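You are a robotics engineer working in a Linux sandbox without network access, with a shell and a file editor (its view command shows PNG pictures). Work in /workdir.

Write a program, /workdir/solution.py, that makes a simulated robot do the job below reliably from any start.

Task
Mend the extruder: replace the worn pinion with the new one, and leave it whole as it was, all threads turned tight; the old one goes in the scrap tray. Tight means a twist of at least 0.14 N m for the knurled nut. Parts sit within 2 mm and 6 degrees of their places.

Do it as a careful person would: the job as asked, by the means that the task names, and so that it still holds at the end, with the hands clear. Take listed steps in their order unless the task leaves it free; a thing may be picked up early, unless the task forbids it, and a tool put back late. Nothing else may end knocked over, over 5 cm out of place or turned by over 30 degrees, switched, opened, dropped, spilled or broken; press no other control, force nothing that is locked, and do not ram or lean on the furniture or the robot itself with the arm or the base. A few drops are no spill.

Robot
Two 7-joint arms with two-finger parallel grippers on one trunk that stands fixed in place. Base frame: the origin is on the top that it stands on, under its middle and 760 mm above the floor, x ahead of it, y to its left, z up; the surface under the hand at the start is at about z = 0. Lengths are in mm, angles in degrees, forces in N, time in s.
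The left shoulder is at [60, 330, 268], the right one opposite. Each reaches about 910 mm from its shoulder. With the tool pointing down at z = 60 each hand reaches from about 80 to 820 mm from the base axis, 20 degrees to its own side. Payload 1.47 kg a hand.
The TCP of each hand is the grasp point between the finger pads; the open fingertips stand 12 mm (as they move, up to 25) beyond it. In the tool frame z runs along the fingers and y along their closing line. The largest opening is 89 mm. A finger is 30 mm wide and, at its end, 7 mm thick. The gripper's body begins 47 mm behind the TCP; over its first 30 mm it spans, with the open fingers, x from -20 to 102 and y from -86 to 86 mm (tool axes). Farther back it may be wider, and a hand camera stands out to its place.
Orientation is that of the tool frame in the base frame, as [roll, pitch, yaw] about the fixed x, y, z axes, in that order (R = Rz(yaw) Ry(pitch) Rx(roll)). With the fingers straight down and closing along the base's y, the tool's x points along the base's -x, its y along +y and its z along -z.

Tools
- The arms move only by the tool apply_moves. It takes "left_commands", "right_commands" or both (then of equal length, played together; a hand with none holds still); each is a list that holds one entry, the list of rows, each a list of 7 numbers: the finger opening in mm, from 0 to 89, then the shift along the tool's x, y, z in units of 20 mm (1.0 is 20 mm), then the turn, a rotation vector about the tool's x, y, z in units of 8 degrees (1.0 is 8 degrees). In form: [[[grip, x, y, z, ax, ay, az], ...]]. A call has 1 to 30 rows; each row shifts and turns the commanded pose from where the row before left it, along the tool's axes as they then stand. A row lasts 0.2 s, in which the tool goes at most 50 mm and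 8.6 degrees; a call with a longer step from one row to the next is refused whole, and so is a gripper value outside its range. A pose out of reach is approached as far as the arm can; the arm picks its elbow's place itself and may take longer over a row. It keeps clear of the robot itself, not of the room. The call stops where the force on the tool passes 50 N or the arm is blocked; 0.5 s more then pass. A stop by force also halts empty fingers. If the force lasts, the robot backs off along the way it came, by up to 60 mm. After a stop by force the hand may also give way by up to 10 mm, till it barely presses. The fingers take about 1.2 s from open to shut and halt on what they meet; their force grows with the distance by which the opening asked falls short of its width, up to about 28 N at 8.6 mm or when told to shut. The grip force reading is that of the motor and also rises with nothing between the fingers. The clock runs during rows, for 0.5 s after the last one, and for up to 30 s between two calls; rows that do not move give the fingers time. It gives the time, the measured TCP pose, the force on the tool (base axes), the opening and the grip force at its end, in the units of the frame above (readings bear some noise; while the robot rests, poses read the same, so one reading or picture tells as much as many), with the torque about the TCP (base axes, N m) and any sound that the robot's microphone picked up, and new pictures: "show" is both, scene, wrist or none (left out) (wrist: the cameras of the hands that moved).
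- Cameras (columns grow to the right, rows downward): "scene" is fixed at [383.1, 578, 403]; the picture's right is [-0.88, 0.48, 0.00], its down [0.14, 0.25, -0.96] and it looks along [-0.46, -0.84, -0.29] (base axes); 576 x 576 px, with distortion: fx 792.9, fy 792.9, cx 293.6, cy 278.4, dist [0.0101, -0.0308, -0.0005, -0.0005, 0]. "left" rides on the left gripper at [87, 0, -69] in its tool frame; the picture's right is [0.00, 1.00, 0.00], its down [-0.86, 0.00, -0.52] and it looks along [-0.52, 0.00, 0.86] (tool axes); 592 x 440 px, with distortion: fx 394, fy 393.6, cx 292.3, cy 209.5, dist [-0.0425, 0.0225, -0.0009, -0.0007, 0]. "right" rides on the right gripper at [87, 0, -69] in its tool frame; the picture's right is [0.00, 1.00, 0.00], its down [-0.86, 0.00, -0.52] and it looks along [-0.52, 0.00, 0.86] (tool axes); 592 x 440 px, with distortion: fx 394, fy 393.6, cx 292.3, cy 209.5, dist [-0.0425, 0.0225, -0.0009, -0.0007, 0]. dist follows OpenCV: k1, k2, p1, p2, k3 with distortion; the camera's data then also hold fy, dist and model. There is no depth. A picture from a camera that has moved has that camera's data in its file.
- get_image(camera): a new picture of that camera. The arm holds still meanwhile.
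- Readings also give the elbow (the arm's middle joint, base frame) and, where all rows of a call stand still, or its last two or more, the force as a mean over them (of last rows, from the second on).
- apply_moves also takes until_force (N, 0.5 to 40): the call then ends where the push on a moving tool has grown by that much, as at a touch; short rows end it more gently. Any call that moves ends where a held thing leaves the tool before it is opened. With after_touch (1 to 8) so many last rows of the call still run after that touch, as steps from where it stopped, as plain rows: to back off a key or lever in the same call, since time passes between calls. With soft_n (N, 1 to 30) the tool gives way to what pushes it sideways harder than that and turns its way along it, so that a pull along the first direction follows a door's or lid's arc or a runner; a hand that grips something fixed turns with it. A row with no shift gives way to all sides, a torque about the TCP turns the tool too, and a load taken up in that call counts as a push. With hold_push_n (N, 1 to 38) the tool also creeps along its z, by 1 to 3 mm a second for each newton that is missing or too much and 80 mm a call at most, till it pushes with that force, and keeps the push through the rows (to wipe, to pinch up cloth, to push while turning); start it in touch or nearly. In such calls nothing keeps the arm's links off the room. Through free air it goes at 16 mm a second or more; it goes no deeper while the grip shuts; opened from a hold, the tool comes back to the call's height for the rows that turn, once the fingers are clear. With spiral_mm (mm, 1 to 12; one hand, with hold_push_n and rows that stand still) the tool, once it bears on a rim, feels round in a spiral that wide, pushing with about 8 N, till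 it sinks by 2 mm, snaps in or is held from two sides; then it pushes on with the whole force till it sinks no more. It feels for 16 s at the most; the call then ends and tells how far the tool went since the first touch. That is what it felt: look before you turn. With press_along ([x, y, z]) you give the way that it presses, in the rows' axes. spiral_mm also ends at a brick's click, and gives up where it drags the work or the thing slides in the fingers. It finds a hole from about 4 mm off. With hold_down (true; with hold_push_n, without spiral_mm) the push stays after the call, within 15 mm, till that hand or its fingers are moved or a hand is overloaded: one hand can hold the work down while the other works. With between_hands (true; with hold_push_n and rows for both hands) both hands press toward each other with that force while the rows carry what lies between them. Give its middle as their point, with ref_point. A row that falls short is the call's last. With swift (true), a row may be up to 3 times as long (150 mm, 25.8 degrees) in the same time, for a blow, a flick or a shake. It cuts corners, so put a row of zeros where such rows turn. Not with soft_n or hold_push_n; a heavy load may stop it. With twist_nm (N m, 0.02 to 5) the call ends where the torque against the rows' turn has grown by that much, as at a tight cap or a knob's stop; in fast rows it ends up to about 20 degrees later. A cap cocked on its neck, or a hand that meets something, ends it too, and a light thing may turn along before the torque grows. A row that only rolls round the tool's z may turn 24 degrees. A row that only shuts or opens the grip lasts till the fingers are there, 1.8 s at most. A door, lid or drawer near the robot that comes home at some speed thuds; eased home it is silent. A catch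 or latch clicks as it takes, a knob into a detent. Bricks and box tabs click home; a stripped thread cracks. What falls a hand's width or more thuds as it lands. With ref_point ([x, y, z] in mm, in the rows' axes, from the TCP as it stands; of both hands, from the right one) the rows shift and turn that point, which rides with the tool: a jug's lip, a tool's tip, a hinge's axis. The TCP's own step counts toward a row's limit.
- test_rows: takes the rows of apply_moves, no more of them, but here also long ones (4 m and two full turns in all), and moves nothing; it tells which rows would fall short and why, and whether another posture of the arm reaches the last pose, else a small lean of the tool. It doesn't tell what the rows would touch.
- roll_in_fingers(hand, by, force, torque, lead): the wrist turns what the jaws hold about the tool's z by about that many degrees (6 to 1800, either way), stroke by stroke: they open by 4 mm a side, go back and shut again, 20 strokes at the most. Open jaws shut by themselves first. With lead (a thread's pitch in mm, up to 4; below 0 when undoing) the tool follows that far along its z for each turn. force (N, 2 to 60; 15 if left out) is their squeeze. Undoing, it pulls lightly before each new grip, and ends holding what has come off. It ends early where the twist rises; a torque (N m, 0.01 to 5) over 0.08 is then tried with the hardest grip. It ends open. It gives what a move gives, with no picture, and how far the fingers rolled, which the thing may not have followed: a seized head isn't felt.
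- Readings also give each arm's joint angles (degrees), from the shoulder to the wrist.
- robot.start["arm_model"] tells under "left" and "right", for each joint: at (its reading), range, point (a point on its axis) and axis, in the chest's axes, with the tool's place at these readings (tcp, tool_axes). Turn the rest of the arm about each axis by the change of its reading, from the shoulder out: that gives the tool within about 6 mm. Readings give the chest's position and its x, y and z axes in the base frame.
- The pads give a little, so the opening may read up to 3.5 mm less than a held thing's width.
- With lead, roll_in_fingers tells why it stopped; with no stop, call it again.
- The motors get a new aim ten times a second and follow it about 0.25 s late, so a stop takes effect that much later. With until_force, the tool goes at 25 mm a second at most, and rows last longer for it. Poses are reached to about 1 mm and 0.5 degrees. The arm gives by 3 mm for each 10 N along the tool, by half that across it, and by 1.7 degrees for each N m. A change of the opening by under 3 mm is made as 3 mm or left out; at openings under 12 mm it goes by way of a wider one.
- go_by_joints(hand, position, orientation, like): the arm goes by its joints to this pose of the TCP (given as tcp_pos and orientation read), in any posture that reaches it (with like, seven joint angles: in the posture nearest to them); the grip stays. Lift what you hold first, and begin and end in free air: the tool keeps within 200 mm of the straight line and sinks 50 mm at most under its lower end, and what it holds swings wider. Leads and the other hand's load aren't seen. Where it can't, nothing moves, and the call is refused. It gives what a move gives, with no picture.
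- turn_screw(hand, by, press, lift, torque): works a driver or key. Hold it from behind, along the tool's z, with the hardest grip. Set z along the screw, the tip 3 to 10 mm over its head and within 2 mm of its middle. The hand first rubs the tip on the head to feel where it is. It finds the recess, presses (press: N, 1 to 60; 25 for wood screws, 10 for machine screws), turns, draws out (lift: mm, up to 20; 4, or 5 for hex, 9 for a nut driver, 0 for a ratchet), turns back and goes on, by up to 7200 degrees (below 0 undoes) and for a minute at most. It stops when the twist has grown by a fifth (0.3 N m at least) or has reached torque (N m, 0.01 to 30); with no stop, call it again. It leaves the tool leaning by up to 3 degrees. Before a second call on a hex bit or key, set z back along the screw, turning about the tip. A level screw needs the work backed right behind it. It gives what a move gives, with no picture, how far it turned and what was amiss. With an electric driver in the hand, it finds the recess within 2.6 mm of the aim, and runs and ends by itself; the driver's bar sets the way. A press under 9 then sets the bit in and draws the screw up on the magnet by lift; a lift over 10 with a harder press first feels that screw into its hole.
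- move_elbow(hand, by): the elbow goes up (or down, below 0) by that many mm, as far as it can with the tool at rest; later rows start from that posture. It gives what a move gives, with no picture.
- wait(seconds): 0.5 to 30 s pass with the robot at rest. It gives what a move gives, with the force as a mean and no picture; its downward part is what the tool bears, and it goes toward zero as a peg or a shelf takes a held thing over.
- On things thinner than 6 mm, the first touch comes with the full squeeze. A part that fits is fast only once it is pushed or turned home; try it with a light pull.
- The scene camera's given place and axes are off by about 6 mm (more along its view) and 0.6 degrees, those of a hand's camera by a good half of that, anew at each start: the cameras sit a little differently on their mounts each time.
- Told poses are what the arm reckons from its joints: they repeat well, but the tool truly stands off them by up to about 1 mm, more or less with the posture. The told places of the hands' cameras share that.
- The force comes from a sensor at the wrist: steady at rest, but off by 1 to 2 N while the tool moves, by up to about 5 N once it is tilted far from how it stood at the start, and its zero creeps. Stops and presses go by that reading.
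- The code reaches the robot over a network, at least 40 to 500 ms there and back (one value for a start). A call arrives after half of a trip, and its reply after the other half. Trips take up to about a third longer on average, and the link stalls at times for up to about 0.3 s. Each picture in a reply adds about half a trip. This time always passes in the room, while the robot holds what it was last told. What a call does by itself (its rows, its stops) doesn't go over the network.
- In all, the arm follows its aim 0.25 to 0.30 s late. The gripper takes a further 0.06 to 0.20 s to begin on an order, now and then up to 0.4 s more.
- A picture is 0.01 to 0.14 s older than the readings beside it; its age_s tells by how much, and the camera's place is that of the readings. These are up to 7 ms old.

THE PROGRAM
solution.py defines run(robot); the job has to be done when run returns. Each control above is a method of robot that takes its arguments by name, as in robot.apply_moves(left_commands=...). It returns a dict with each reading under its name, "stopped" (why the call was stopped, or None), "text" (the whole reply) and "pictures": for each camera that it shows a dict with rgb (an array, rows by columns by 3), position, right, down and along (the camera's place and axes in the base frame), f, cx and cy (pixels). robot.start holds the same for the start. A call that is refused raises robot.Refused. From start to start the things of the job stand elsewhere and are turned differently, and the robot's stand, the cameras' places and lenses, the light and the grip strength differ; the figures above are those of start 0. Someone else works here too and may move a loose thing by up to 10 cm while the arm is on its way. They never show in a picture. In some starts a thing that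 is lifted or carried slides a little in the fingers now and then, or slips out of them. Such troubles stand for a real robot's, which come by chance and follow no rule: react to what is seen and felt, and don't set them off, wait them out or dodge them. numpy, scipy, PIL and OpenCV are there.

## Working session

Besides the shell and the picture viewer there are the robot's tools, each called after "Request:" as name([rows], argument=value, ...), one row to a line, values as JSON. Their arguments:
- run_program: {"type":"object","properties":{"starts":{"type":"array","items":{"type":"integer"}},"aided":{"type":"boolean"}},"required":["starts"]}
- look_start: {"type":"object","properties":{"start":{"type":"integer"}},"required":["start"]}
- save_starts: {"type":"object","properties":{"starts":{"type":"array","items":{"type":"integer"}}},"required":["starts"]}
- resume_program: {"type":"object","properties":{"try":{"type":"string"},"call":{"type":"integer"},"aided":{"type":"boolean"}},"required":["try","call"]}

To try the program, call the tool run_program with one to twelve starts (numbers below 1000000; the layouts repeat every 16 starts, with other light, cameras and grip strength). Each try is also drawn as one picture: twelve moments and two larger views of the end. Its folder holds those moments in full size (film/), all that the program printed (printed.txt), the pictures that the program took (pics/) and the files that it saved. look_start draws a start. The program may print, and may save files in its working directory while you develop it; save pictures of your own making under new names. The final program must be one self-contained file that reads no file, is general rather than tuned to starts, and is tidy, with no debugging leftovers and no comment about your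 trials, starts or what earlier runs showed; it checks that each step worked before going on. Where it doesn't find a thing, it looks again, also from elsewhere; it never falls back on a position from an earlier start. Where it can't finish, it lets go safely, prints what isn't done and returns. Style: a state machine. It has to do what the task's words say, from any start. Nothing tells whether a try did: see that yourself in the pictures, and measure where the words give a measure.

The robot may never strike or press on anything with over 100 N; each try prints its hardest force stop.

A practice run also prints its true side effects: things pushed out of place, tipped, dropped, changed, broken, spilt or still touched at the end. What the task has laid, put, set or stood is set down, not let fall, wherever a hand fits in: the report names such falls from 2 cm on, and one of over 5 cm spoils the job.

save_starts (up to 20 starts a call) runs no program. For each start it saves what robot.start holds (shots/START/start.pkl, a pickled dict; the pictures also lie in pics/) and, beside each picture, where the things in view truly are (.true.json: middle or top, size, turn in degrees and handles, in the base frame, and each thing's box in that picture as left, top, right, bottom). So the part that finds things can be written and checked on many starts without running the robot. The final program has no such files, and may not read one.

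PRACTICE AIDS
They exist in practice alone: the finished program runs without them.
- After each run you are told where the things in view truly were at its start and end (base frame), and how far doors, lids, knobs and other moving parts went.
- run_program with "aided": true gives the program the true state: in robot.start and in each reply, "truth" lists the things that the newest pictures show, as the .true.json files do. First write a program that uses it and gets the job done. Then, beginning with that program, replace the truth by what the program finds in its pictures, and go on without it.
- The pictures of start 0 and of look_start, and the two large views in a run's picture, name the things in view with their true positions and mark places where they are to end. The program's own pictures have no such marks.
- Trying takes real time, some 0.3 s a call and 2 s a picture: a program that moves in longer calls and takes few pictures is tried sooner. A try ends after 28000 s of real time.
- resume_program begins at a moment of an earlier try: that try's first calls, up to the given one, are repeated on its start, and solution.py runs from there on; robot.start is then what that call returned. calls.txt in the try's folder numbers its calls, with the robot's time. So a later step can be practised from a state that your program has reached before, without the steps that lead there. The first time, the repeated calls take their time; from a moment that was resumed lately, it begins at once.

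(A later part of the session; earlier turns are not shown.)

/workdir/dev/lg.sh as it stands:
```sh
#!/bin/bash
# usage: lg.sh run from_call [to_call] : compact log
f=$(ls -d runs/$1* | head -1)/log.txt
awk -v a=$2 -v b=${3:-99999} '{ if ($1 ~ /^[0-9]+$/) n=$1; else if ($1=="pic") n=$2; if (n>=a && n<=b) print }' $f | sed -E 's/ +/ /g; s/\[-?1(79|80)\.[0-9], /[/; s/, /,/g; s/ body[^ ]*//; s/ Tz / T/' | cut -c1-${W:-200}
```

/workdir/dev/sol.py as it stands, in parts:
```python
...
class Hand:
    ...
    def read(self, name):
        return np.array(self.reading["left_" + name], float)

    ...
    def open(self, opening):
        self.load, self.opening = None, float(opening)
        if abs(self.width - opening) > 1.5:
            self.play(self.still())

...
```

```bash
cd /workdir; sed -n 329,470p runs/039_start143/log.txt | sed -E 's/ +/ /g' | grep -vE "^ [0-9]+ " | cut -c1-260 | head -80; echo; sed -n 542,634p runs/039_start143/log.txt | sed -E 's/ +/ /g' | grep -vE "^ [0-9]+ " | cut -c1-260 | head -60
```

```text
== on_recover call 278 t 483.2
 on_recover -> State.RETRIEVE
== on_retrieve call 280 t 486.2
 choose [120] 22.10 0.00 -> [P([144.7 -85.3 203.1] -60 10) [P([ 154.5 -101.8 167.7] -61 0) P([144.7 -85.3 203.1] -60 10) P([144.7 -85.3 203.1] -60 10)]]
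 pic 283 pinion[164,31,9]107/0 cover[175,86,4]179/0 knurle[257,-74,7]107/0 knurle[200,-73,7]18/0 wornp[127,-145,8]115/90 body[132,-73,45]-90/0 scrap[26,-193,11]-105/0
 choose [120] 22.10 0.00 -> [P([ 161.3 -111.5 205.9] -180 0) [P([144.8 -85.7 203.2] -60 10) P([ 161.3 -111.5 205.9] -180 0) P([ 161.3 -111.5 205.9] -180 0)]]
 pic 286 pinion[164,31,9]107/0 cover[175,86,4]179/0 knurle[257,-74,7]107/0 knurle[200,-73,7]18/0 wornp[127,-145,8]115/90 body[132,-73,45]-90/0 scrap[26,-193,11]-105/0
 choose [120] 22.10 0.00 -> [P([ 159.1 -112.8 205.9] 60 0) [P([ 161.2 -110.7 206.1] -180 -0) P([ 159.1 -112.8 205.9] 60 0) P([ 159.1 -112.8 205.9] 60 0)]]
 pic 290 pinion[164,31,9]107/0 cover[175,86,4]179/0 knurle[257,-74,7]107/0 knurle[200,-73,7]18/0 wornp[127,-145,8]115/90 body[132,-73,45]-90/0 scrap[26,-193,11]-105/0
 guesses <worn pinion [ 159.8 -111.5 109.6] 90.3 lying hold [11.7 -0. 18. ]> [ ] [0.00 25.00 50.00] [ 159.8 -111.5 109.6] -> [[ 125. -146. 0.] [ 139. -127. 50.]]
 choose [118] 22.10 0.00 -> [P([ 109.7 -172.5 103. ] 60 0) [P([ 158.9 -112.8 205.8] 60 0) P([ 109.7 -172.5 103. ] 60 0) P([ 109.7 -172.5 103. ] 60 0)]]
 pic 295 pinion[164,31,9]107/0 cover[175,86,4]179/0 knurle[257,-74,7]107/0 knurle[200,-73,7]18/0 wornp[127,-145,8]115/90 body[132,-73,45]-90/0 scrap[26,-193,11]-105/0
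 choose [118] 22.10 0.00 -> [P([ 155.6 -146. 103. ] -180 0) [P([ 109.3 -171.6 103.1] 60 0) P([ 155.6 -146. 103. ] -180 0) P([ 155.6 -146. 103. ] -180 0)]]
 pic 299 pinion[164,31,9]107/0 cover[175,86,4]179/0 knurle[257,-74,7]107/0 knurle[200,-73,7]18/0 wornp[127,-145,8]115/90 body[132,-73,45]-90/0 scrap[26,-193,11]-105/0
 choose [118] 22.10 0.00 -> [P([ 98.5 -130.7 103. ] -30 0) [P([ 156. -146.4 130. ] -180 -0) P([ 98.5 -130.7 130. ] -30 0) P([ 98.5 -130.7 103. ] -30 0)]]
 pic 303 pinion[164,31,9]107/0 cover[175,86,4]179/0 knurle[257,-74,7]107/0 knurle[200,-73,7]18/0 wornp[127,-145,8]115/90 body[132,-73,45]-90/0 scrap[26,-193,11]-105/0
 inspect <worn pinion [ 126. -147. 0.] -61.7 lying hold [11.7 -0. 18. ]> [ 125. -146. 0.] -> True
 find <worn pinion [ 126. -147. 0.] -61.7 lying hold [11.7 -0. 18. ]> -> None
 choose [120] 22.10 0.00 -> [P([ -3.3 -146.8 185.4] -60 20) [P([ 98.8 -130.9 103.3] -30 -0) P([ -3.3 -146.8 185.4] -60 20) P([ -3.3 -146.8 185.4] -60 20)]]
 pic 309 pinion[164,31,9]107/0 cover[175,86,4]179/0 knurle[257,-74,7]107/0 knurle[200,-73,7]18/0 wornp[127,-145,8]115/90 scrap[26,-193,11]-105/0 body[132,-73,45]-90/0
 find_tray -> None
 on_retrieve -> State.SCRAP_WORN
== on_scrap_worn call 309 t 535.1
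 choose [120] 28.00 60 -> [P([ 126. -147. 26.5] -107 0) [P([ -3. -146.8 186.2] -60 20) P([ 126. -147. 86.5] -107 0) P([ 126. -147. 86.5] -107 0)]]
 close_on <worn pinion [ 126. -147. 0.] -61.7 lying hold [11.7 -0. 18. ]> P([ 126. -147. 26.5] -107 0) 28.00 -> False
 pic 325 pinion[164,31,9]107/0 cover[175,86,4]179/0 knurle[257,-74,7]107/0 knurle[200,-73,7]18/0 wornp[126,-144,8]114/90 body[132,-73,45]-90/0 scrap[26,-193,11]-105/0
 sight <nut [200.7 -74. 0. ] 110.0 hold [-0.7 0.9 20.2]> -> False
 sight <nut [257.7 -75.1 0. ] 200.3 hold [-1.2 0.6 20.6]> -> False
 sight <cover [174.5 84.5 0. ] -0.4 hold [-0.7 0.4 22.6]> -> False
 sight <new pinion [163.9 29.7 -0. ] 0.0 hold None> -> False
 choose [120] 28.30 0.00 -> [P([ 156.3 -147. 163.1] -180 10) [P([ 125.7 -146.8 67.3] -106 -0) P([ 156.3 -147. 163.1] -180 10) P([ 156.3 -147. 163.1] -180 10)]]
 pic 328 pinion[164,31,9]107/0 cover[175,86,4]179/0 knurle[257,-74,7]107/0 knurle[200,-73,7]18/0 wornp[126,-144,8]114/90 body[132,-73,45]-90/0 scrap[26,-193,11]-105/0
 choose [120] 28.30 0.00 -> [P([ 99.8 -131.9 163.1] -30 10) [P([ 156.3 -146.3 163.9] -180 10) P([ 99.8 -131.9 163.1] -30 10) P([ 99.8 -131.9 163.1] -30 10)]]
 pic 331 pinion[164,31,9]107/0 cover[175,86,4]179/0 knurle[257,-74,7]107/0 knurle[200,-73,7]18/0 wornp[126,-144,8]114/90 body[132,-73,45]-90/0 scrap[26,-193,11]-105/0
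 choose [120] 28.30 0.00 -> [P([ 125.3 -148.3 165.9] 60 0) [P([ 99.8 -132.8 162.2] -30 10) P([ 125.3 -148.3 165.9] 60 0) P([ 125.3 -148.3 165.9] 60 0)]]
 pic 334 pinion[164,31,9]107/0 cover[175,86,4]179/0 knurle[257,-74,7]107/0 knurle[200,-73,7]18/0 wornp[126,-144,8]114/90 body[132,-73,45]-90/0 scrap[26,-193,11]-105/0
 guesses <worn pinion [ 126. -147. 0.] -61.7 lying hold [11.7 -0. 18. ]> [ ] [0.00] [ 126. -147. 0.] -> [[ 124. -146. 0.] [ -8. -162. 0.] [-22. -44. 0.]]
 choose [118] 28.30 0.00 -> [P([ 108.7 -172.5 103. ] 60 0) [P([ 125.3 -148.3 166.8] 60 0) P([ 108.7 -172.5 103. ] 60 0) P([ 108.7 -172.5 103. ] 60 0)]]
 pic 339 pinion[164,31,9]107/0 cover[175,86,4]179/0 knurle[257,-74,7]107/0 knurle[200,-73,7]18/0 wornp[126,-144,8]114/90 body[132,-73,45]-90/0 scrap[26,-193,11]-105/0
 choose [118] 28.30 0.00 -> [P([ 154.6 -146. 103. ] -180 0) [P([ 108.6 -172.5 103.2] 60 0) P([ 154.6 -146. 103. ] -180 0) P([ 154.6 -146. 103. ] -180 0)]]
 pic 343 pinion[164,31,9]107/0 cover[175,86,4]179/0 knurle[257,-74,7]107/0 knurle[200,-73,7]18/0 wornp[126,-144,8]114/90 body[132,-73,45]-90/0 scrap[26,-193,11]-105/0
 choose [118] 28.30 0.00 -> [P([ 85. -123.5 96.4] -30 10) [P([ 154.6 -145. 130. ] -180 0) P([ 85. -123.5 130. ] -30 10) P([ 85. -123.5 96.4] -30 10)]]
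 pic 347 pinion[164,31,9]107/0 cover[175,86,4]179/0 knurle[257,-74,7]107/0 knurle[200,-73,7]18/0 wornp[126,-144,8]114/90 body[132,-73,45]-90/0 scrap[26,-193,11]-105/0
 inspect <worn pinion [ 125. -146. 0.] -63.4 lying hold [11.7 -0. 18. ]> [ 124. -146. 0.] -> True
 find <worn pinion [ 125. -146. 0.] -63.4 lying hold [11.7 -0. 18. ]> -> None
 choose [120] 28.00 60 -> [P([ 125. -146. 26.5] 72 0) [P([ 85.6 -123.5 130. ] -30 10) P([ 125. -146. 130.] 72 0) P([ 125. -146. 86.5] 72 0)]]
 close_on <worn pinion [ 125. -146. 0.] -63.4 lying hold [11.7 -0. 18. ]> P([ 125. -146. 26.5] 72 0) 28.00 -> False
 pic 366 pinion[164,31,9]107/0 cover[175,86,4]179/0 knurle[257,-74,7]107/0 knurle[200,-73,7]18/0 wornp[125,-144,8]114/90 body[132,-73,45]-90/0 scrap[26,-193,11]-105/0
 sight <nut [200.7 -74. 0. ] 110.0 hold [-0.7 0.9 20.2]> -> False
 sight <nut [257.7 -75.1 0. ] 200.3 hold [-1.2 0.6 20.6]> -> False
 sight <cover [174.5 84.5 0. ] -0.4 hold [-0.7 0.4 22.6]> -> False
 sight <new pinion [163.9 29.7 -0. ] 0.0 hold None> -> False
 choose [120] 28.30 0.00 -> [P([ 123.5 -146. 165.9] 0 0) [P([ 124.6 -145. 80. ] 72 -0) P([ 123.5 -146. 165.9] 0 0) P([ 123.5 -146. 165.9] 0 0)]]
 pic 369 pinion[164,31,9]107/0 cover[175,86,4]179/0 knurle[257,-74,7]107/0 knurle[200,-73,7]18/0 wornp[125,-144,8]114/90 body[132,-73,45]-90/0 scrap[26,-193,11]-105/0
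 choose [120] 28.30 0.00 -> [P([ 126.5 -146. 165.9] -180 0) [P([ 123.6 -147.1 166.1] -0 0) P([ 126.5 -146. 165.9] -180 0) P([ 126.5 -146. 165.9] -180 0)]]
 pic 372 pinion[164,31,9]107/0 cover[175,86,4]179/0 knurle[257,-74,7]107/0 knurle[200,-73,7]18/0 wornp[125,-144,8]114/90 body[132,-73,45]-90/0 scrap[26,-193,11]-105/0
 choose [120] 28.30 0.00 -> [P([125. -87.8 155.4] -90 20) [P([ 126. -145.9 166.3] -180 0) P([125. -87.8 155.4] -90 20) P([125. -87.8 155.4] -90 20)]]
 pic 375 pinion[164,31,9]107/0 cover[175,86,4]179/0 knurle[257,-74,7]107/0 knurle[200,-73,7]18/0 wornp[125,-144,8]114/90 body[132,-73,45]-90/0 scrap[26,-193,11]-105/0
 guesses <worn pinion [ 125. -146. 0.] -63.4 lying hold [11.7 -0. 18. ]> [ ] [0.00] [ 125. -146. 0.] -> [[ 124. -146. 0.] [-10. -47. 0.] [302. 89. 0.]]
 choose [118] 28.30 0.00 -> [P([ 85. -168.5 96.4] 30 10) [P([124.9 -88. 156.1] -90 20) P([ 85. -168.5 100. ] 30 10) P([ 85. -168.5 96.4] 30 10)]]
 pic 379 pinion[164,31,9]107/0 cover[175,86,4]179/0 knurle[257,-74,7]107/0 knurle[200,-73,7]18/0 wornp[125,-144,8]114/90 scrap[26,-193,11]-105/0 body[132,-73,45]-90/0
 choose [118] 28.30 0.00 -> [P([ 163. -168.5 96.4] -210 10) [P([ 84.7 -168.3 96.3] 30 10) P([ 163. -168.5 96.4] -210 10) P([ 163. -168.5 96.4] -210 10)]]
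 pic 383 pinion[164,31,9]107/0 cover[175,86,4]179/0 knurle[257,-74,7]107/0 knurle[200,-73,7]18/0 wornp[125,-144,8]114/90 body[132,-73,45]-90/0 scrap[26,-193,11]-105/0
 choose [118] 28.30 0.00 -> [P([ 85. -123.5 96.4] -30 10) [P([ 163. -168.9 130. ] -210 10) P([ 85. -123.5 130. ] -30 10) P([ 85. -123.5 96.4] -30 10)]]
 pic 387 pinion[164,31,9]107/0 cover[175,86,4]179/0 knurle[257,-74,7]107/0 knurle[200,-73,7]18/0 wornp[125,-144,8]114/90 body[132,-73,45]-90/0 scrap[26,-193,11]-105/0
 inspect <worn pinion [ 124. -147. 0.] 26.5 lying hold [11.7 -0. 18. ]> [ 124. -146. 0.] -> True
 find <worn pinion [ 124. -147. 0.] 26.5 lying hold [11.7 -0. 18. ]> -> None
 choose [120] 28.00 60 -> [P([ 126.2 -157.8 26.5] -78 0) [P([ 84.9 -123. 120. ] -30 10) P([ 126.2 -157.8 120. ] -78 0) P([ 126.2 -157.8 86.5] -78 0)]]
 close_on <worn pinion [ 124. -147. 0.] 26.5 lying hold [-10.3 -0. 19.1]> P([ 126.2 -157.8 26.5] -78 0) 28.00 -> True
 check_hold <worn pinion [ 122.9 -147.2 0. ] 26.5 lying hold [-10.3 -0. 19.1]> -> 0.00
 pick <worn pinion [ 122.9 -147.2 0. ] 26.5 lying hold [-10.3 -0. 19.1]> -> P([ 126.2 -157.8 26.5] -78 0)
 choose [144] 22.00 55 -> [P([ 37.2 -195.1 31.1] -0 0) [P([ 126.4 -156.5 50. ] -78 0) P([ 37.2 -195.1 86.1] -0 0) P([ 37.2 -195.1 86.1] -0 0)]]
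 pic 404 pinion[164,31,9]107/0 cover[175,86,4]179/0 knurle[257,-74,7]107/0 knurle[200,-73,7]18/0 wornp[25,-193,67]179/90 scrap[26,-193,11]-105/0 body[132,-73,45]-90/0
 lower <worn pinion [ 26.8 -195.2 0. ] 105.2 lying hold [-10.3 -0. 19.1]> P([ 37.2 -195.1 31.1] -0 0) [] 26.00 -> None
 pic 409 pinion[164,31,9]107/0 cover[175,86,4]179/0 knurle[257,-74,7]107/0 knurle[200,-73,7]18/0 wornp[26,-193,12]179/90 scrap[26,-194,11]-105/0 body[132,-73,45]-90/0
 sight <worn pinion [ 27. -196. 4.] 105.2 lying hold [-10.3 -0. 19.1]> 25 -> True
 confirm <worn pinion [ 27. -196. 4.] 105.2 lying hold [-10.3 -0. 19.1]> 25 -> True
 on_scrap_worn -> State.FIT_PINION

== on_fit_nut call 455 t 772.9
 choose [144] 32.00 60 -> [P([200.7 -74. 27. ] -0 0) [P([133.1 -72.4 140.3] -89 -0) P([200.7 -74. 120. ] -0 0) P([200.7 -74. 87. ] -0 0)]]
 pic 460 pinion[132,-70,59]-28/0 cover[133,-72,72]-90/0 knurle[257,-74,7]107/0 knurle[200,-73,7]18/0 wornp[26,-193,12]179/90 body[132,-73,45]-90/0 scrap[26,-194,11]-105/0
 sight <nut [199.4 -75.2 0. ] 110.0 hold [-0.7 0.9 20.2]> -> True
 pic 462 pinion[132,-70,59]-28/0 cover[133,-72,72]-90/0 knurle[257,-74,7]107/0 knurle[200,-73,7]18/0 body[132,-73,45]-90/0 scrap[26,-194,11]-105/0
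 sight <nut [199.3 -75.4 0. ] 110.0 hold [-0.7 0.9 20.2]> -> True
 close_on <nut [199.3 -75.4 0. ] 110.0 hold [-0.7 -0. 20.4]> P([199.3 -75.4 27. ] -0 0) 32.00 -> True
 pic 466 pinion[132,-70,59]-28/0 cover[133,-72,72]-90/0 knurle[257,-74,7]107/0 knurle[200,-74,7]17/0 body[132,-73,45]-90/0 scrap[26,-194,11]-105/0
 sight <nut [199.2 -76.3 0. ] 110.0 hold [-0.7 -0. 20.4]> -> True
 check_hold <nut [199.2 -76.3 0. ] 110.0 hold [-0.7 0.8 20.4]> -> 0.81
 pick <nut [199.2 -76.3 0. ] 110.0 hold [-0.7 0.8 20.4]> -> P([199.3 -75.4 27. ] -0 0)
 pic 471 pinion[132,-70,59]-28/0 cover[133,-72,72]-90/0 knurle[257,-74,7]107/0 knurle[132,-101,105]87/0 wornp[26,-193,12]179/90 body[132,-73,45]-90/0 scrap[26,-194,11]-105/0
 sight <nut [ 132.1 -104.3 97.9] 180.1 hold [-0.7 0.8 20.4]> -> True
 check_hold <nut [ 132.1 -104.3 97.9] 180.1 hold [-1.1 0.4 20.4]> -> 0.54
 slide_on <nut [ 132. -105. 81.] 180.1 hold [-1.1 0.4 20.4]> [ 132.2 -104. 81. ] 84.00 70.00 -> True
 pic 478 pinion[132,-70,59]-22/0 cover[132,-73,72]-90/0 knurle[257,-74,7]107/0 knurle[82,-249,11]40/90 body[132,-73,45]-90/0 scrap[26,-194,11]-105/0
 sight <nut [ 132. -105. 81.] 180.1 hold [-1.1 0.4 20.4]> 6 -> False
 choose [120] 32.40 0.00 -> [P([102.9 -54.6 150.4] -60 20) [P([ 132.3 -105. 148.5] 70 0) P([102.9 -54.6 150.4] -60 20) P([102.9 -54.6 150.4] -60 20)]]
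 pic 481 pinion[132,-70,59]-22/0 cover[132,-73,72]-90/0 knurle[257,-74,7]107/0 knurle[82,-249,11]40/90 wornp[26,-193,12]179/90 body[132,-73,45]-90/0 scrap[26,-194,11]-105/0
 sight <nut [ 132. -105. 81.] 180.1 hold [-1.1 0.4 20.4]> 6 -> False
 choose [120] 32.40 0.00 -> [P([ 190.2 -105. 150.4] -180 20) [P([102.9 -54.4 149.7] -60 20) P([ 190.2 -105. 150.4] -180 20) P([ 190.2 -105. 150.4] -180 20)]]
 pic 484 pinion[132,-70,59]-22/0 cover[132,-73,72]-90/0 knurle[257,-74,7]107/0 knurle[82,-249,11]40/90 body[132,-73,45]-90/0 scrap[26,-194,11]-105/0
 sight <nut [ 132. -105. 81.] 180.1 hold [-1.1 0.4 20.4]> 6 -> False
 confirm <nut [ 132. -105. 81.] 180.1 hold [-1.1 0.4 20.4]> 6 -> False
!! on_fit_nut Trouble('the nut is not where it should be')
Setback while trying to fit and tighten the nuts: the nut is not where it should be
== on_recover call 484 t 814.2
 on_recover -> State.RETRIEVE
== on_retrieve call 485 t 816.1
 choose [120] 32.40 0.00 -> [P([ 162.8 -104. 181. ] -180 0) [P([ 204.2 -105.1 188.9] -180 20) P([ 162.8 -104. 181. ] -180 0) P([ 162.8 -104. 181. ] -180 0)]]
 pic 488 pinion[132,-70,59]-22/0 cover[132,-73,72]-90/0 knurle[257,-74,7]107/0 knurle[82,-249,11]40/90 body[132,-73,45]-90/0 scrap[26,-194,11]-105/0
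 sight <nut [ 132.2 -104. 81. ] 90.1 hold [-1.1 0.4 20.4]> -> False
 choose [120] 32.40 0.00 -> [P([117. -77.6 181. ] -60 0) [P([ 162.4 -103.7 180.5] -180 -0) P([117. -77.6 181. ] -60 0) P([117. -77.6 181. ] -60 0)]]
 pic 491 pinion[132,-70,59]-22/0 cover[132,-73,72]-90/0 knurle[257,-74,7]107/0 knurle[82,-249,11]40/90 wornp[26,-193,12]179/90 body[132,-73,45]-90/0 scrap[26,-194,11]-105/0
 sight <nut [ 132.2 -104. 81. ] 90.1 hold [-1.1 0.4 20.4]> -> False
 choose [120] 32.40 0.00 -> [P([ 93.2 -126.6 174.4] 30 10) [P([117.1 -78.4 180.5] -60 0) P([ 93.2 -126.6 174.4] 30 10) P([ 93.2 -126.6 174.4] 30 10)]]
 pic 494 pinion[132,-70,59]-22/0 cover[132,-73,72]-90/0 knurle[257,-74,7]107/0 knurle[82,-249,11]40/90 wornp[26,-193,12]179/90 body[132,-73,45]-90/0 scrap[26,-194,11]-105/0
 sight <nut [ 132.2 -104. 81. ] 90.1 hold [-1.1 0.4 20.4]> -> False
 inspect <nut [ 132.2 -104. 81. ] 90.1 lying hold [-1.1 0.4 20.4]> [ 132.2 -104. 81. ] -> False
 choose [120] 32.40 0.00 -> [P([ 130.7 -105.7 205.9] 30 0) [P([ 93.4 -125.7 174. ] 30 10) P([ 130.7 -105.7 205.9] 30 0) P([ 130.7 -105.7 205.9] 30 0)]]
 pic 497 pinion[132,-70,59]-22/0 cover[132,-73,72]-90/0 knurle[257,-74,7]107/0 knurle[82,-249,11]40/90 wornp[26,-193,12]179/90 body[132,-73,45]-90/0 scrap[26,-194,11]-105/0
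 choose [120] 32.40 0.00 -> [P([132. -74.7 203.1] -90 10) [P([ 130.8 -106.3 206.3] 30 -0) P([132. -74.7 203.1] -90 10) P([132. -74.7 203.1] -90 10)]]
 pic 500 pinion[132,-70,59]-22/0 cover[132,-73,72]-90/0 knurle[257,-74,7]107/0 knurle[82,-249,11]40/90 wornp[26,-193,12]179/90 body[132,-73,45]-90/0 scrap[26,-194,11]-105/0
 choose [120] 32.40 0.00 -> [P([ 133.3 -105.7 205.9] -210 0) [P([131.8 -74.6 203.1] -90 10) P([ 133.3 -105.7 205.9] -210 0) P([ 133.3 -105.7 205.9] -210 0)]]
 pic 503 pinion[132,-70,59]-22/0 cover[132,-73,72]-90/0 knurle[257,-74,7]107/0 knurle[82,-249,11]40/90 wornp[26,-193,12]179/90 body[132,-73,45]-90/0 scrap[26,-194,11]-105/0
 guesses <nut [ 132. -105. 81.] 90.1 lying hold [-1.1 0.4 20.4]> [ ] [0.00 25.00 50.00] [ 132. -105. 81.] -> [[ 84. -251. 0.] [252. -76. 0.]]
 choose [117] 32.40 0.00 -> [P([ 118.7 -190.8 73.2] -120 30) [P([ 133.5 -105.5 206.5] -210 -0) P([ 118.7 -190.8 73.2] -120 30) P([ 118.7 -190.8 73.2] -120 30)]]
 pic 560 pinion[132,-70,59]-22/0 cover[132,-73,72]-90/0 knurle[257,-74,7]107/0 knurle[82,-249,11]40/90 wornp[26,-193,12]179/90 scrap[26,-194,11]-105/0 body[132,-73,45]-90/0
 sight <nut [ 84. -251. 0.] 90.1 hold [-1.1 0.4 20.4]> -> False
 choose [117] 32.40 0.00 -> [P([ 23.8 -216.3 73.2] -30 30) [P([ 118.9 -191.7 73.3] -120 30) P([ 23.8 -216.3 73.2] -30 30) P([ 23.8 -216.3 73.2] -30 30)]]
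 pic 573 pinion[132,-70,59]-22/0 cover[132,-73,72]-90/0 knurle[257,-74,7]107/0 knurle[82,-249,11]40/90 wornp[26,-193,12]179/90 scrap[26,-194,11]-105/0 body[132,-73,45]-90/0
 sight <nut [ 84. -251. 0.] 90.1 hold [-1.1 0.4 20.4]> -> False
 choose [117] 32.40 0.00 -> [P([ 144.2 -216.3 73.2] -150 30) [P([ 23.1 -215.7 140. ] -30 30) P([190. 0. 160.] -90 10) P([ 144.2 -216.3 140. ] -150 30)]]
 pic 611 pinion[132,-70,59]-22/0 cover[132,-73,72]-90/0 knurle[257,-74,7]107/0 knurle[82,-249,11]40/90 wornp[26,-193,12]179/90 scrap[26,-194,11]-105/0 body[132,-73,45]-90/0
 sight <nut [ 84. -251. 0.] 90.1 hold [-1.1 0.4 20.4]> -> False
 inspect <nut [ 85. -251. 0.] 132.6 lying hold [-1.1 0.4 20.4]> [ 84. -251. 0.] -> True
 find <nut [ 85. -251. 0.] 132.6 lying hold [-1.1 0.4 20.4]> -> None
!! choose Trouble('there is no clear pose for the hand')
!! pick Trouble('there is no clear pose for the hand')
!! on_retrieve Trouble('there is no clear pose for the hand')
```

```bash
cd /workdir; W=330 dev/lg.sh 039_start143 444 479; cat dev/picn.py; cat dev/mont.py
```

```text
 pic 444 pinion[132,-70,59]-28/0 cover[175,86,7]179/0 knurle[257,-74,7]107/0 knurle[200,-73,7]18/0 scrap[26,-194,11]-105/0
 sight <cover [174.8 86.3 3.5] -0.1 hold [-0.6 -0. 22.1]> -> True
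 check_hold <cover [174.8 86.3 3.5] -0.1 hold [-0.2 0.3 22.1]> -> 0.45
 445 741.8 3 [174.2,86.0,40.9] [-0.2,179.6] F [0.2,0.3,0.0] T0.03 w 29.9 J7 -66.9 
 pick <cover [174.8 86.3 3.5] -0.1 hold [-0.2 0.3 22.1]> -> P([174.7 85.6 26.5] -180 0)
 447 746.1 T1 17 [133.4,-73.5,131.1] [-0.2,-89.5] F [0.3,0.1,-0.2] T0.02 w 29.9 J7 7.6 
 448 747.1 2 [131.9,-73.4,123.7] [-0.1,-89.5] F [0.3,0.3,0.1] T0.02 w 29.9 J7 7.2 {'until_force': 7} 
 pic 449 pinion[132,-70,59]-28/0 cover[131,-72,101]-90/0 knurle[257,-74,7]107/0 knurle[200,-73,7]18/0 scrap[26,-194,11]-105/0
 sight <cover [131.1 -71.8 97.6] 90.5 hold [-0.2 0.3 22.1]> -> True
 check_hold <cover [131.1 -71.8 97.6] 90.5 hold [-1.6 0.8 22.1]> -> 1.46
 450 748.7 3 [133.5,-74.6,113.4] [-0.1,-89.9] F [0.4,0.4,-0.1] T0.03 w 29.9 J7 5.9 {'until_force': 7} 
 451 750.6 19 [133.5,-75.0,109.0] [0.0,-89.9] F [0.0,-0.1,0.5] T0.02 w 29.9 J7 5.7 {'until_force': 3.0} stopped in row 6 (left hand): the force on the tool changed by as much as was asked; the commanded pose now lies on the row's line,as far along as the tool got
 452 769.1 3 [133.3,-74.3,94.1] [-0.1,-89.8] F [-1.2,1.3,9.5] T0.05 w 29.9 J7 4.6 {'hold_push_n': 6,'spiral_mm': 4} {'the left tool went since the first touch': [0.3,1.2,-0.2]} 
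 slide_on <cover [132.3 -72.7 68. ] 90.5 hold [-1.6 0.8 22.1]> [132. -73. 68.] 84.00 -89.66 -> True
 453 771.2 1 [133.2,-74.2,94.1] [-0.1,-89.8] F [0.1,0.2,0.3] T0.02 w 41.6 J7 4.6 
 454 772.9 5 [133.1,-72.0,140.4] [0.0,-89.4] F [0.0,0.1,0.1] T0.03 w 41.6 J7 7.2 
 pic 455 pinion[132,-70,59]-28/0 cover[133,-72,72]-90/0 knurle[257,-74,7]107/0 knurle[200,-73,7]18/0 scrap[26,-194,11]-105/0
 sight <cover [132.2 -74. 68. ] 90.1 hold [-1.6 0.8 22.1]> 3 -> True
 confirm <cover [132.2 -74. 68. ] 90.1 hold [-1.6 0.8 22.1]> 3 -> True
 on_fit_cover -> State.FIT_NUT
== on_fit_nut call 455 t 772.9
 456 774.5 1 [133.1,-72.4,140.3] [0.1,-89.4] F [0.3,0.2,0.2] T0.02 w 31.5 J7 7.0 
 choose [144] 32.00 60 -> [P([200.7 -74. 27. ] -0 0) [P([133.1 -72.4 140.3] -89 -0) P([200.7 -74. 120. ] -0 0) P([200.7 -74. 87. ] -0 0)]]
 458 775.8 T1 2 [133.0,-72.4,140.3] [0.1,-89.4] F [0.2,0.1,0.1] T0.02 w 31.5 J7 7.0 
 459 780.9 22 [201.4,-74.0,86.8] [0.1,-0.3] F [-0.1,0.0,0.2] T0.03 w 31.5 J7 55.1 {'until_force': 7} 
 pic 460 pinion[132,-70,59]-28/0 cover[133,-72,72]-90/0 knurle[257,-74,7]107/0 knurle[200,-73,7]18/0 wornp[26,-193,12]179/90 scrap[26,-194,11]-105/0
 sight <nut [199.4 -75.2 0. ] 110.0 hold [-0.7 0.9 20.2]> -> True
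 461 783.4 7 [199.0,-76.3,52.9] [0.1,0.2] F [0.3,0.2,0.2] T0.01 w 31.5 J7 49.4 {'until_force': 7} 
 pic 462 pinion[132,-70,59]-28/0 cover[133,-72,72]-90/0 knurle[257,-74,7]107/0 knurle[200,-73,7]18/0 scrap[26,-194,11]-105/0
 sight <nut [199.3 -75.4 0. ] 110.0 hold [-0.7 0.9 20.2]> -> True
 463 784.9 2 [198.8,-75.5,44.8] [0.1,0.2] F [0.1,0.4,0.4] T0.02 w 31.5 J7 48.0 {'until_force': 7} 
 464 787.1 8 [200.1,-75.2,27.5] [-0.1,-0.1] F [0.2,0.1,0.4] T0.02 w 31.5 J7 44.5 {'until_force': 4.0} 
 465 788.6 1 [199.9,-75.4,27.4] [-0.1,-0.1] F [0.4,0.3,0.3] T0.02 w 21.2 J7 44.5 
 close_on <nut [199.3 -75.4 0. ] 110.0 hold [-0.7 -0. 20.4]> P([199.3 -75.4 27. ] -0 0) 32.00 -> True
 pic 466 pinion[132,-70,59]-28/0 cover[133,-72,72]-90/0 knurle[257,-74,7]107/0 knurle[200,-74,7]17/0 scrap[26,-194,11]-105/0
 sight <nut [199.2 -76.3 0. ] 110.0 hold [-0.7 -0. 20.4]> -> True
 check_hold <nut [199.2 -76.3 0. ] 110.0 hold [-0.7 0.8 20.4]> -> 0.81
 467 790.3 3 [199.8,-74.4,39.1] [-0.1,-0.1] F [0.2,0.1,0.0] T0.02 w 21.2 J7 46.3 
 pick <nut [199.2 -76.3 0. ] 110.0 hold [-0.7 0.8 20.4]> -> P([199.3 -75.4 27. ] -0 0)
 469 794.2 T1 15 [131.4,-104.0,130.2] [-0.3,69.9] F [0.2,0.3,0.1] T0.02 w 21.2 J7 136.4 
 470 795.2 1 [132.2,-103.1,125.3] [0.2,70.0] F [0.4,0.7,-0.2] T0.02 w 21.2 J7 135.7 {'until_force': 7} 
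 pic 471 pinion[132,-70,59]-28/0 cover[133,-72,72]-90/0 knurle[257,-74,7]107/0 knurle[132,-101,105]87/0 wornp[26,-193,12]179/90 scrap[26,-194,11]-105/0
 sight <nut [ 132.1 -104.3 97.9] 180.1 hold [-0.7 0.8 20.4]> -> True
 check_hold <nut [ 132.1 -104.3 97.9] 180.1 hold [-1.1 0.4 20.4]> -> 0.54
 472 796.9 3 [132.0,-102.7,114.0] [0.0,70.0] F [0.3,0.1,0.2] T0.02 w 21.2 J7 134.5 {'until_force': 7} 
 473 798.9 7 [131.9,-103.7,108.9] [0.2,70.0] F [0.6,-0.8,-2.8] T0.03 w 21.2 J7 133.6 {'until_force': 3.0} stopped in row 6 (left hand): the force on the tool changed by as much as was asked; the commanded pose now lies on the row's line,as far along as the tool got
 slide_on <nut [ 132. -105. 81.] 180.1 hold [-1.1 0.4 20.4]> [ 132.2 -104. 81. ] 84.00 70.00 -> True
 474 800.1 1 [131.9,-102.5,110.0] [-0.2,70.0] F [0.2,0.2,0.2] T0.02 w 32.4 J7 133.7 {'heard': 'thud'} 
 475 801.8 5 [131.4,-103.1,159.9] [-0.1,69.9] F [0.2,0.3,0.3] T0.02 w 32.4 J7 138.6 
 477 803.5 T1 4 [132.3,-105.0,148.5] [-0.2,70.0] F [0.2,0.4,0.3] T0.03 w 32.4 J7 139.7 
 pic 478 pinion[132,-70,59]-22/0 cover[132,-73,72]-90/0 knurle[257,-74,7]107/0 knurle[82,-249,11]40/90 scrap[26,-194,11]-105/0
 sight <nut [ 132. -105. 81.] 180.1 hold [-1.1 0.4 20.4]> 6 -> False
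 choose [120] 32.40 0.00 -> [P([102.9 -54.6 150.4] -60 20) [P([ 132.3 -105. 148.5] 70 0) P([102.9 -54.6 150.4] -60 20) P([102.9 -54.6 150.4] -60 20)]]
"""picture files of the logged calls: picn.py RUN call..."""
import sys,re,glob
def pics(run):
    d=sorted(glob.glob(f'/workdir/runs/{run}*'))[0]
    ns=[int(l.split()[1]) for l in open(d+'/log.txt') if l.split()[:1]==['pic']]
    fs=sorted(glob.glob(d+'/pics/*_left.png'),key=lambda f:int(f.split('/')[-1].split('_')[0]))
    return dict(zip(ns,fs[len(fs)-len(ns):]))
if __name__=='__main__':
    P=pics(sys.argv[1]); print(*[P[int(n)] for n in sys.argv[2:]])
import sys
from PIL import Image, ImageDraw
def mont(files, out, cols=2, crop=None, scale=1):
    ims=[]
    for f in files:
        im=Image.open(f).convert('RGB')
        if crop: im=im.crop(crop)
        if scale!=1: im=im.resize((int(im.width*scale),int(im.height*scale)),Image.LANCZOS)
        ImageDraw.Draw(im).text((3,3),'/'.join(f.split('/')[-3::2]),fill=(255,255,0))
        ims.append(im)
    w=max(i.width for i in ims); h=max(i.height for i in ims)
    m=Image.new('RGB',(w*cols,h*((len(ims)+cols-1)//cols)))
    for k,i in enumerate(ims): m.paste(i,((k%cols)*w,(k//cols)*h))
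    m.save(out)
if __name__=='__main__':
    import argparse
    a=argparse.ArgumentParser(); a.add_argument('files',nargs='+'); a.add_argument('-o',default='/tmp/m.png'); a.add_argument('-c',type=int,default=2); a.add_argument('--crop'); a.add_argument('-s',type=float,default=1)
    a=a.parse_args(); mont(a.files,a.o,a.c,tuple(map(int,a.crop.split(','))) if a.crop else None,a.s)
```

```bash
cd /workdir; python3 - <<'EOF'
import glob,re
rows=[]
for f in sorted(glob.glob('runs/*/log.txt')):
    L=open(f).read().split('\n')
    for i,l in enumerate(L):
        if l.strip().startswith('slide_on <nut'):
            prev=[x for x in L[max(0,i-4):i] if re.match(r'\s+\d+ ',x)]
            nxt=[x for x in L[i+1:i+4] if re.match(r'\s+\d+ ',x)]
            if not prev or not nxt: continue
            p=prev[-1]
            m=re.search(r'\[([-\d.]+), ([-\d.]+), ([-\d.]+)\].*F \[([-\d.]+), ([-\d.]+), ([-\d.]+)\]',p)
            pos=re.search(r'\[([-\d.]+), ([-\d.]+), ([-\d.]+)\]',p).groups()
            F=re.search(r'F \[([-\d.]+), ([-\d.]+), ([-\d.]+)\]',p).groups()
            rows.append((f.split('/')[1],pos[2],F,'spiral' if 'spiral' in p else 'stop' if 'stopped' in p else 'free', 'THUD' if any('thud' in x for x in nxt) else '', l.strip()[-5:]))
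print(len(rows))
from collections import Counter
print(Counter((r[3],r[4],r[5]) for r in rows))
for r in rows[-110:]: print(r[0],r[1],','.join(r[2]),r[3],r[4],r[5],end=' | ')
EOF
```

```text
72
Counter({('stop', '', ' True'): 49, ('free', '', 'False'): 12, ('spiral', '', ' True'): 9, ('free', '', ' True'): 1, ('stop', 'THUD', ' True'): 1})
019_start97 125.2 -0.3,-0.1,0.1 free  False | 019_start97 108.8 -1.3,2.1,-2.6 stop   True | 019_start97 107.8 -0.4,0.6,0.4 stop   True | 021_start115 107.7 0.4,-0.3,0.9 stop   True | 021_start115 107.7 -0.1,-0.9,0.0 stop   True | 021_start126 109.1 0.1,-0.6,-2.5 stop   True | 021_start126 107.2 -0.7,-0.7,-0.4 stop   True | 023_start130 119.2 -0.4,0.1,-0.2 free  False | 023_start130 108.6 0.7,-0.8,0.7 spiral   True | 023_start130 107.1 -0.3,0.0,-1.6 stop   True | 023_start132 107.2 1.4,0.6,-0.6 stop   True | 023_start132 125.4 0.9,0.1,1.0 free  False | 023_start132 107.8 0.2,-0.7,1.3 stop   True | 023_start133 108.6 1.0,-0.2,-0.2 stop   True | 023_start133 107.7 1.5,0.0,0.4 spiral   True | 023_start140 107.9 0.0,0.1,0.6 stop   True | 023_start140 108.5 -0.8,0.2,-0.2 stop   True | 024_start129 108.0 -0.3,0.5,-0.7 stop   True | 024_start129 107.0 -0.3,-1.1,-2.7 stop   True | 024_start134 108.5 0.2,0.8,0.4 stop   True | 024_start134 108.1 -0.5,0.6,0.3 stop   True | 024_start135 108.4 0.2,0.1,0.0 stop   True | 024_start135 108.9 1.5,0.2,1.0 spiral   True | 024_start136 107.3 0.6,-1.2,0.2 stop   True | 024_start136 107.1 0.3,-0.4,-0.2 stop   True | 025_start128 107.3 -0.7,0.7,1.7 stop   True | 025_start128 108.3 -0.5,0.3,0.6 stop   True | 025_start137 108.1 -0.1,0.0,0.2 stop   True | 025_start137 107.7 0.3,-1.1,0.2 spiral   True | 025_start138 107.1 1.1,-0.3,-0.1 stop   True | 025_start138 107.9 -0.2,-1.2,0.6 stop   True | 025_start139 107.1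 -0.7,-1.4,0.0 stop   True | 025_start139 107.0 -0.1,-0.2,-0.1 stop   True | 025_start141 109.6 -0.3,-0.4,-0.3 stop   True | 025_start141 108.8 -0.5,-0.5,0.0 stop   True | 025_start148 107.8 0.2,1.2,0.5 stop   True | 025_start148 107.4 0.8,1.0,0.4 stop   True | 027_start143 107.1 1.2,1.1,4.9 spiral   True | 027_start143 123.6 0.2,0.3,0.3 free  False | 027_start143 107.2 -0.7,-0.4,0.8 spiral   True | 028_start147 108.5 -0.7,-2.2,0.4 stop   True | 028_start147 108.4 -0.7,-0.7,-0.9 stop   True | 032_start131 106.7 0.2,-1.6,1.1 free   True | 032_start131 108.6 -0.8,0.3,0.8 stop   True | 032_start142 107.2 -0.8,0.5,0.5 stop   True | 032_start142 107.1 -0.7,0.5,0.5 stop   True | 032_start150 108.0 -0.6,-1.3,0.3 stop   True | 032_start150 107.2 -0.1,-0.7,-0.2 stop   True | 032_start151 107.2 0.3,0.2,0.1 stop   True | 032_start151 124.8 -0.2,-0.2,-0.4 free  False | 032_start151 124.8 -0.1,-0.2,-0.4 free  False | 032_start151 107.8 0.4,-1.8,-0.2 spiral   True | 032_start157 107.2 1.0,0.0,0.4 spiral   True | 032_start157 107.5 0.1,0.6,0.1 stop   True | 032_start164 107.6 0.0,0.3,0.6 stop   True | 032_start164 108.2 -0.5,-0.5,0.4 stop   True | 033_start138 119.5 1.2,0.0,-0.6 free  False | 033_start138 118.5 1.3,0.0,-0.4 free  False | 033_start138 118.5 1.1,-0.1,-0.6 free  False | 033_start138 119.0 1.0,-0.1,-0.5 free  False | 033_start138 109.6 1.0,-0.3,-0.3 stop   True | 033_start139 106.7 0.1,0.5,-0.4 stop   True | 033_start139 108.4 0.6,-1.7,-3.7 stop   True | 038_start20 106.8 0.5,-0.9,5.6 spiral   True | 038_start20 125.5 0.0,-0.6,-0.1 free  False | 038_start20 107.1 -0.1,-1.4,0.7 stop   True | 039_start128 107.5 0.0,0.7,0.8 stop   True | 039_start128 107.6 0.5,-0.1,-0.1 stop   True | 039_start141 125.6 -0.3,0.0,0.0 free  False | 039_start141 107.7 -0.3,0.5,0.3 stop   True | 039_start141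 107.6 -1.6,-1.0,0.1 stop   True | 039_start143 108.9 0.6,-0.8,-2.8 stop THUD  True | 
```

```bash
cd /workdir; python3 dev/mont.py $(python3 dev/picn.py 039_start143 462 466 471 478) -o /tmp/m.png -c 2;  python3 dev/mont.py $(python3 dev/picn.py 039_start128 216 221 250 207) -o /tmp/m2.png -c 2
```

```text
(no output)
```

View /tmp/m.png

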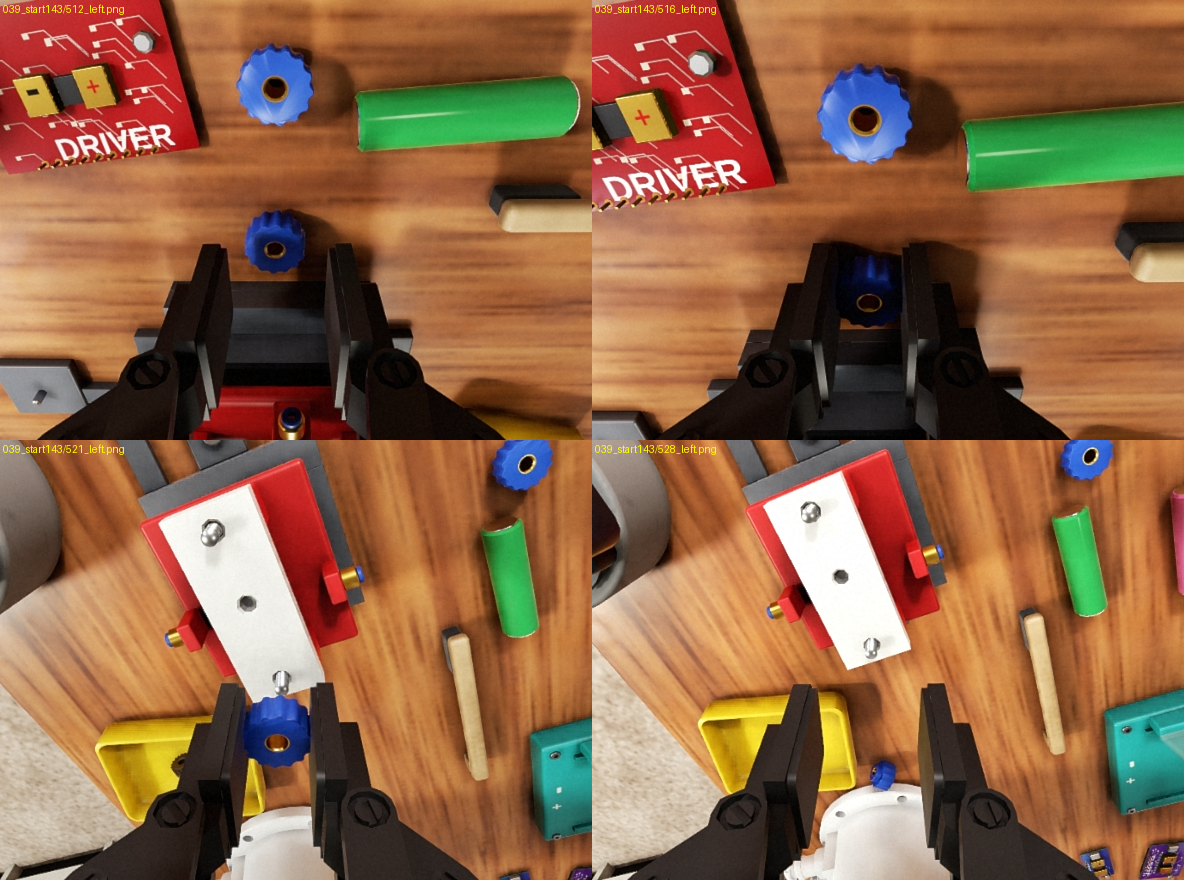

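View /tmp/m2.png

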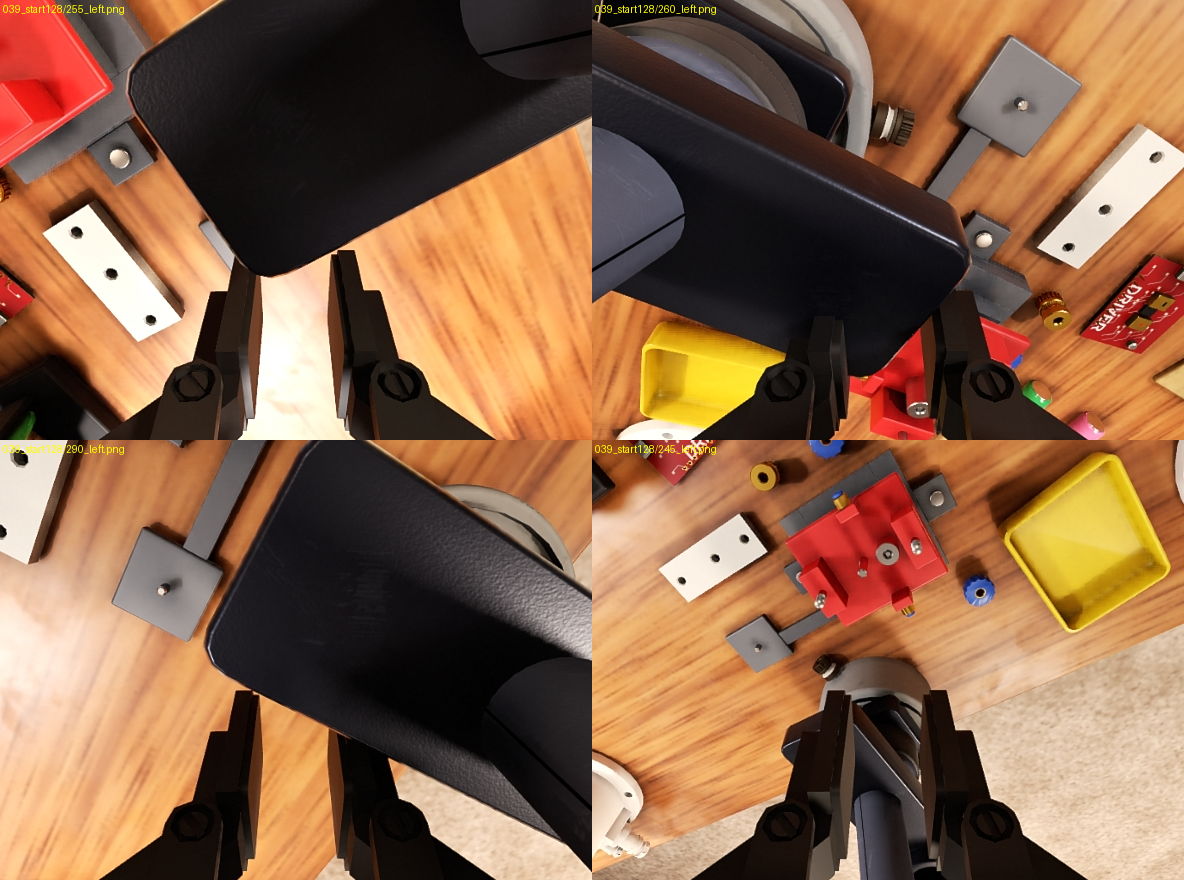

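```bash
cd /workdir; sed -n 468,478p runs/039_start143/calls.txt | cut -c1-200; cat > solution.py <<'EOF'
import numpy as np
def show(tag, r):
    t=[(x['name'][:6], x['centre'], x['yaw'], x['tilt']) for x in r.get('truth',[]) if 'knurled' in x['name']]
    print(tag, r['t'], r['left_tcp_pos'], r['left_orientation'], r['left_contact_force'], r['left_torque'], r['left_grip_width'], r.get('heard'), r.get('stopped'), t)
def run(robot):
    show('start', robot.start)
    r=robot.apply_moves(left_commands=[[[0,0,0,0,0,0,0]]*2], show='both'); show('still', r)
    r=robot.apply_moves(left_commands=[[[32,0,0,0,0,0,0]]], show='both'); show('open', r)
    r=robot.apply_moves(left_commands=[[[32,0,0,-.5,0,0,0]]*5], show='both'); show('up', r)
EOF
```

```text
468 790.5 s test_rows
469 794.2 s apply_moves
470 795.2 s apply_moves
471 795.4 s get_image
472 796.9 s apply_moves
473 798.9 s apply_moves
474 800.1 s apply_moves
475 801.8 s apply_moves
476 802.0 s test_rows
477 803.5 s apply_moves
478 803.6 s get_image
```

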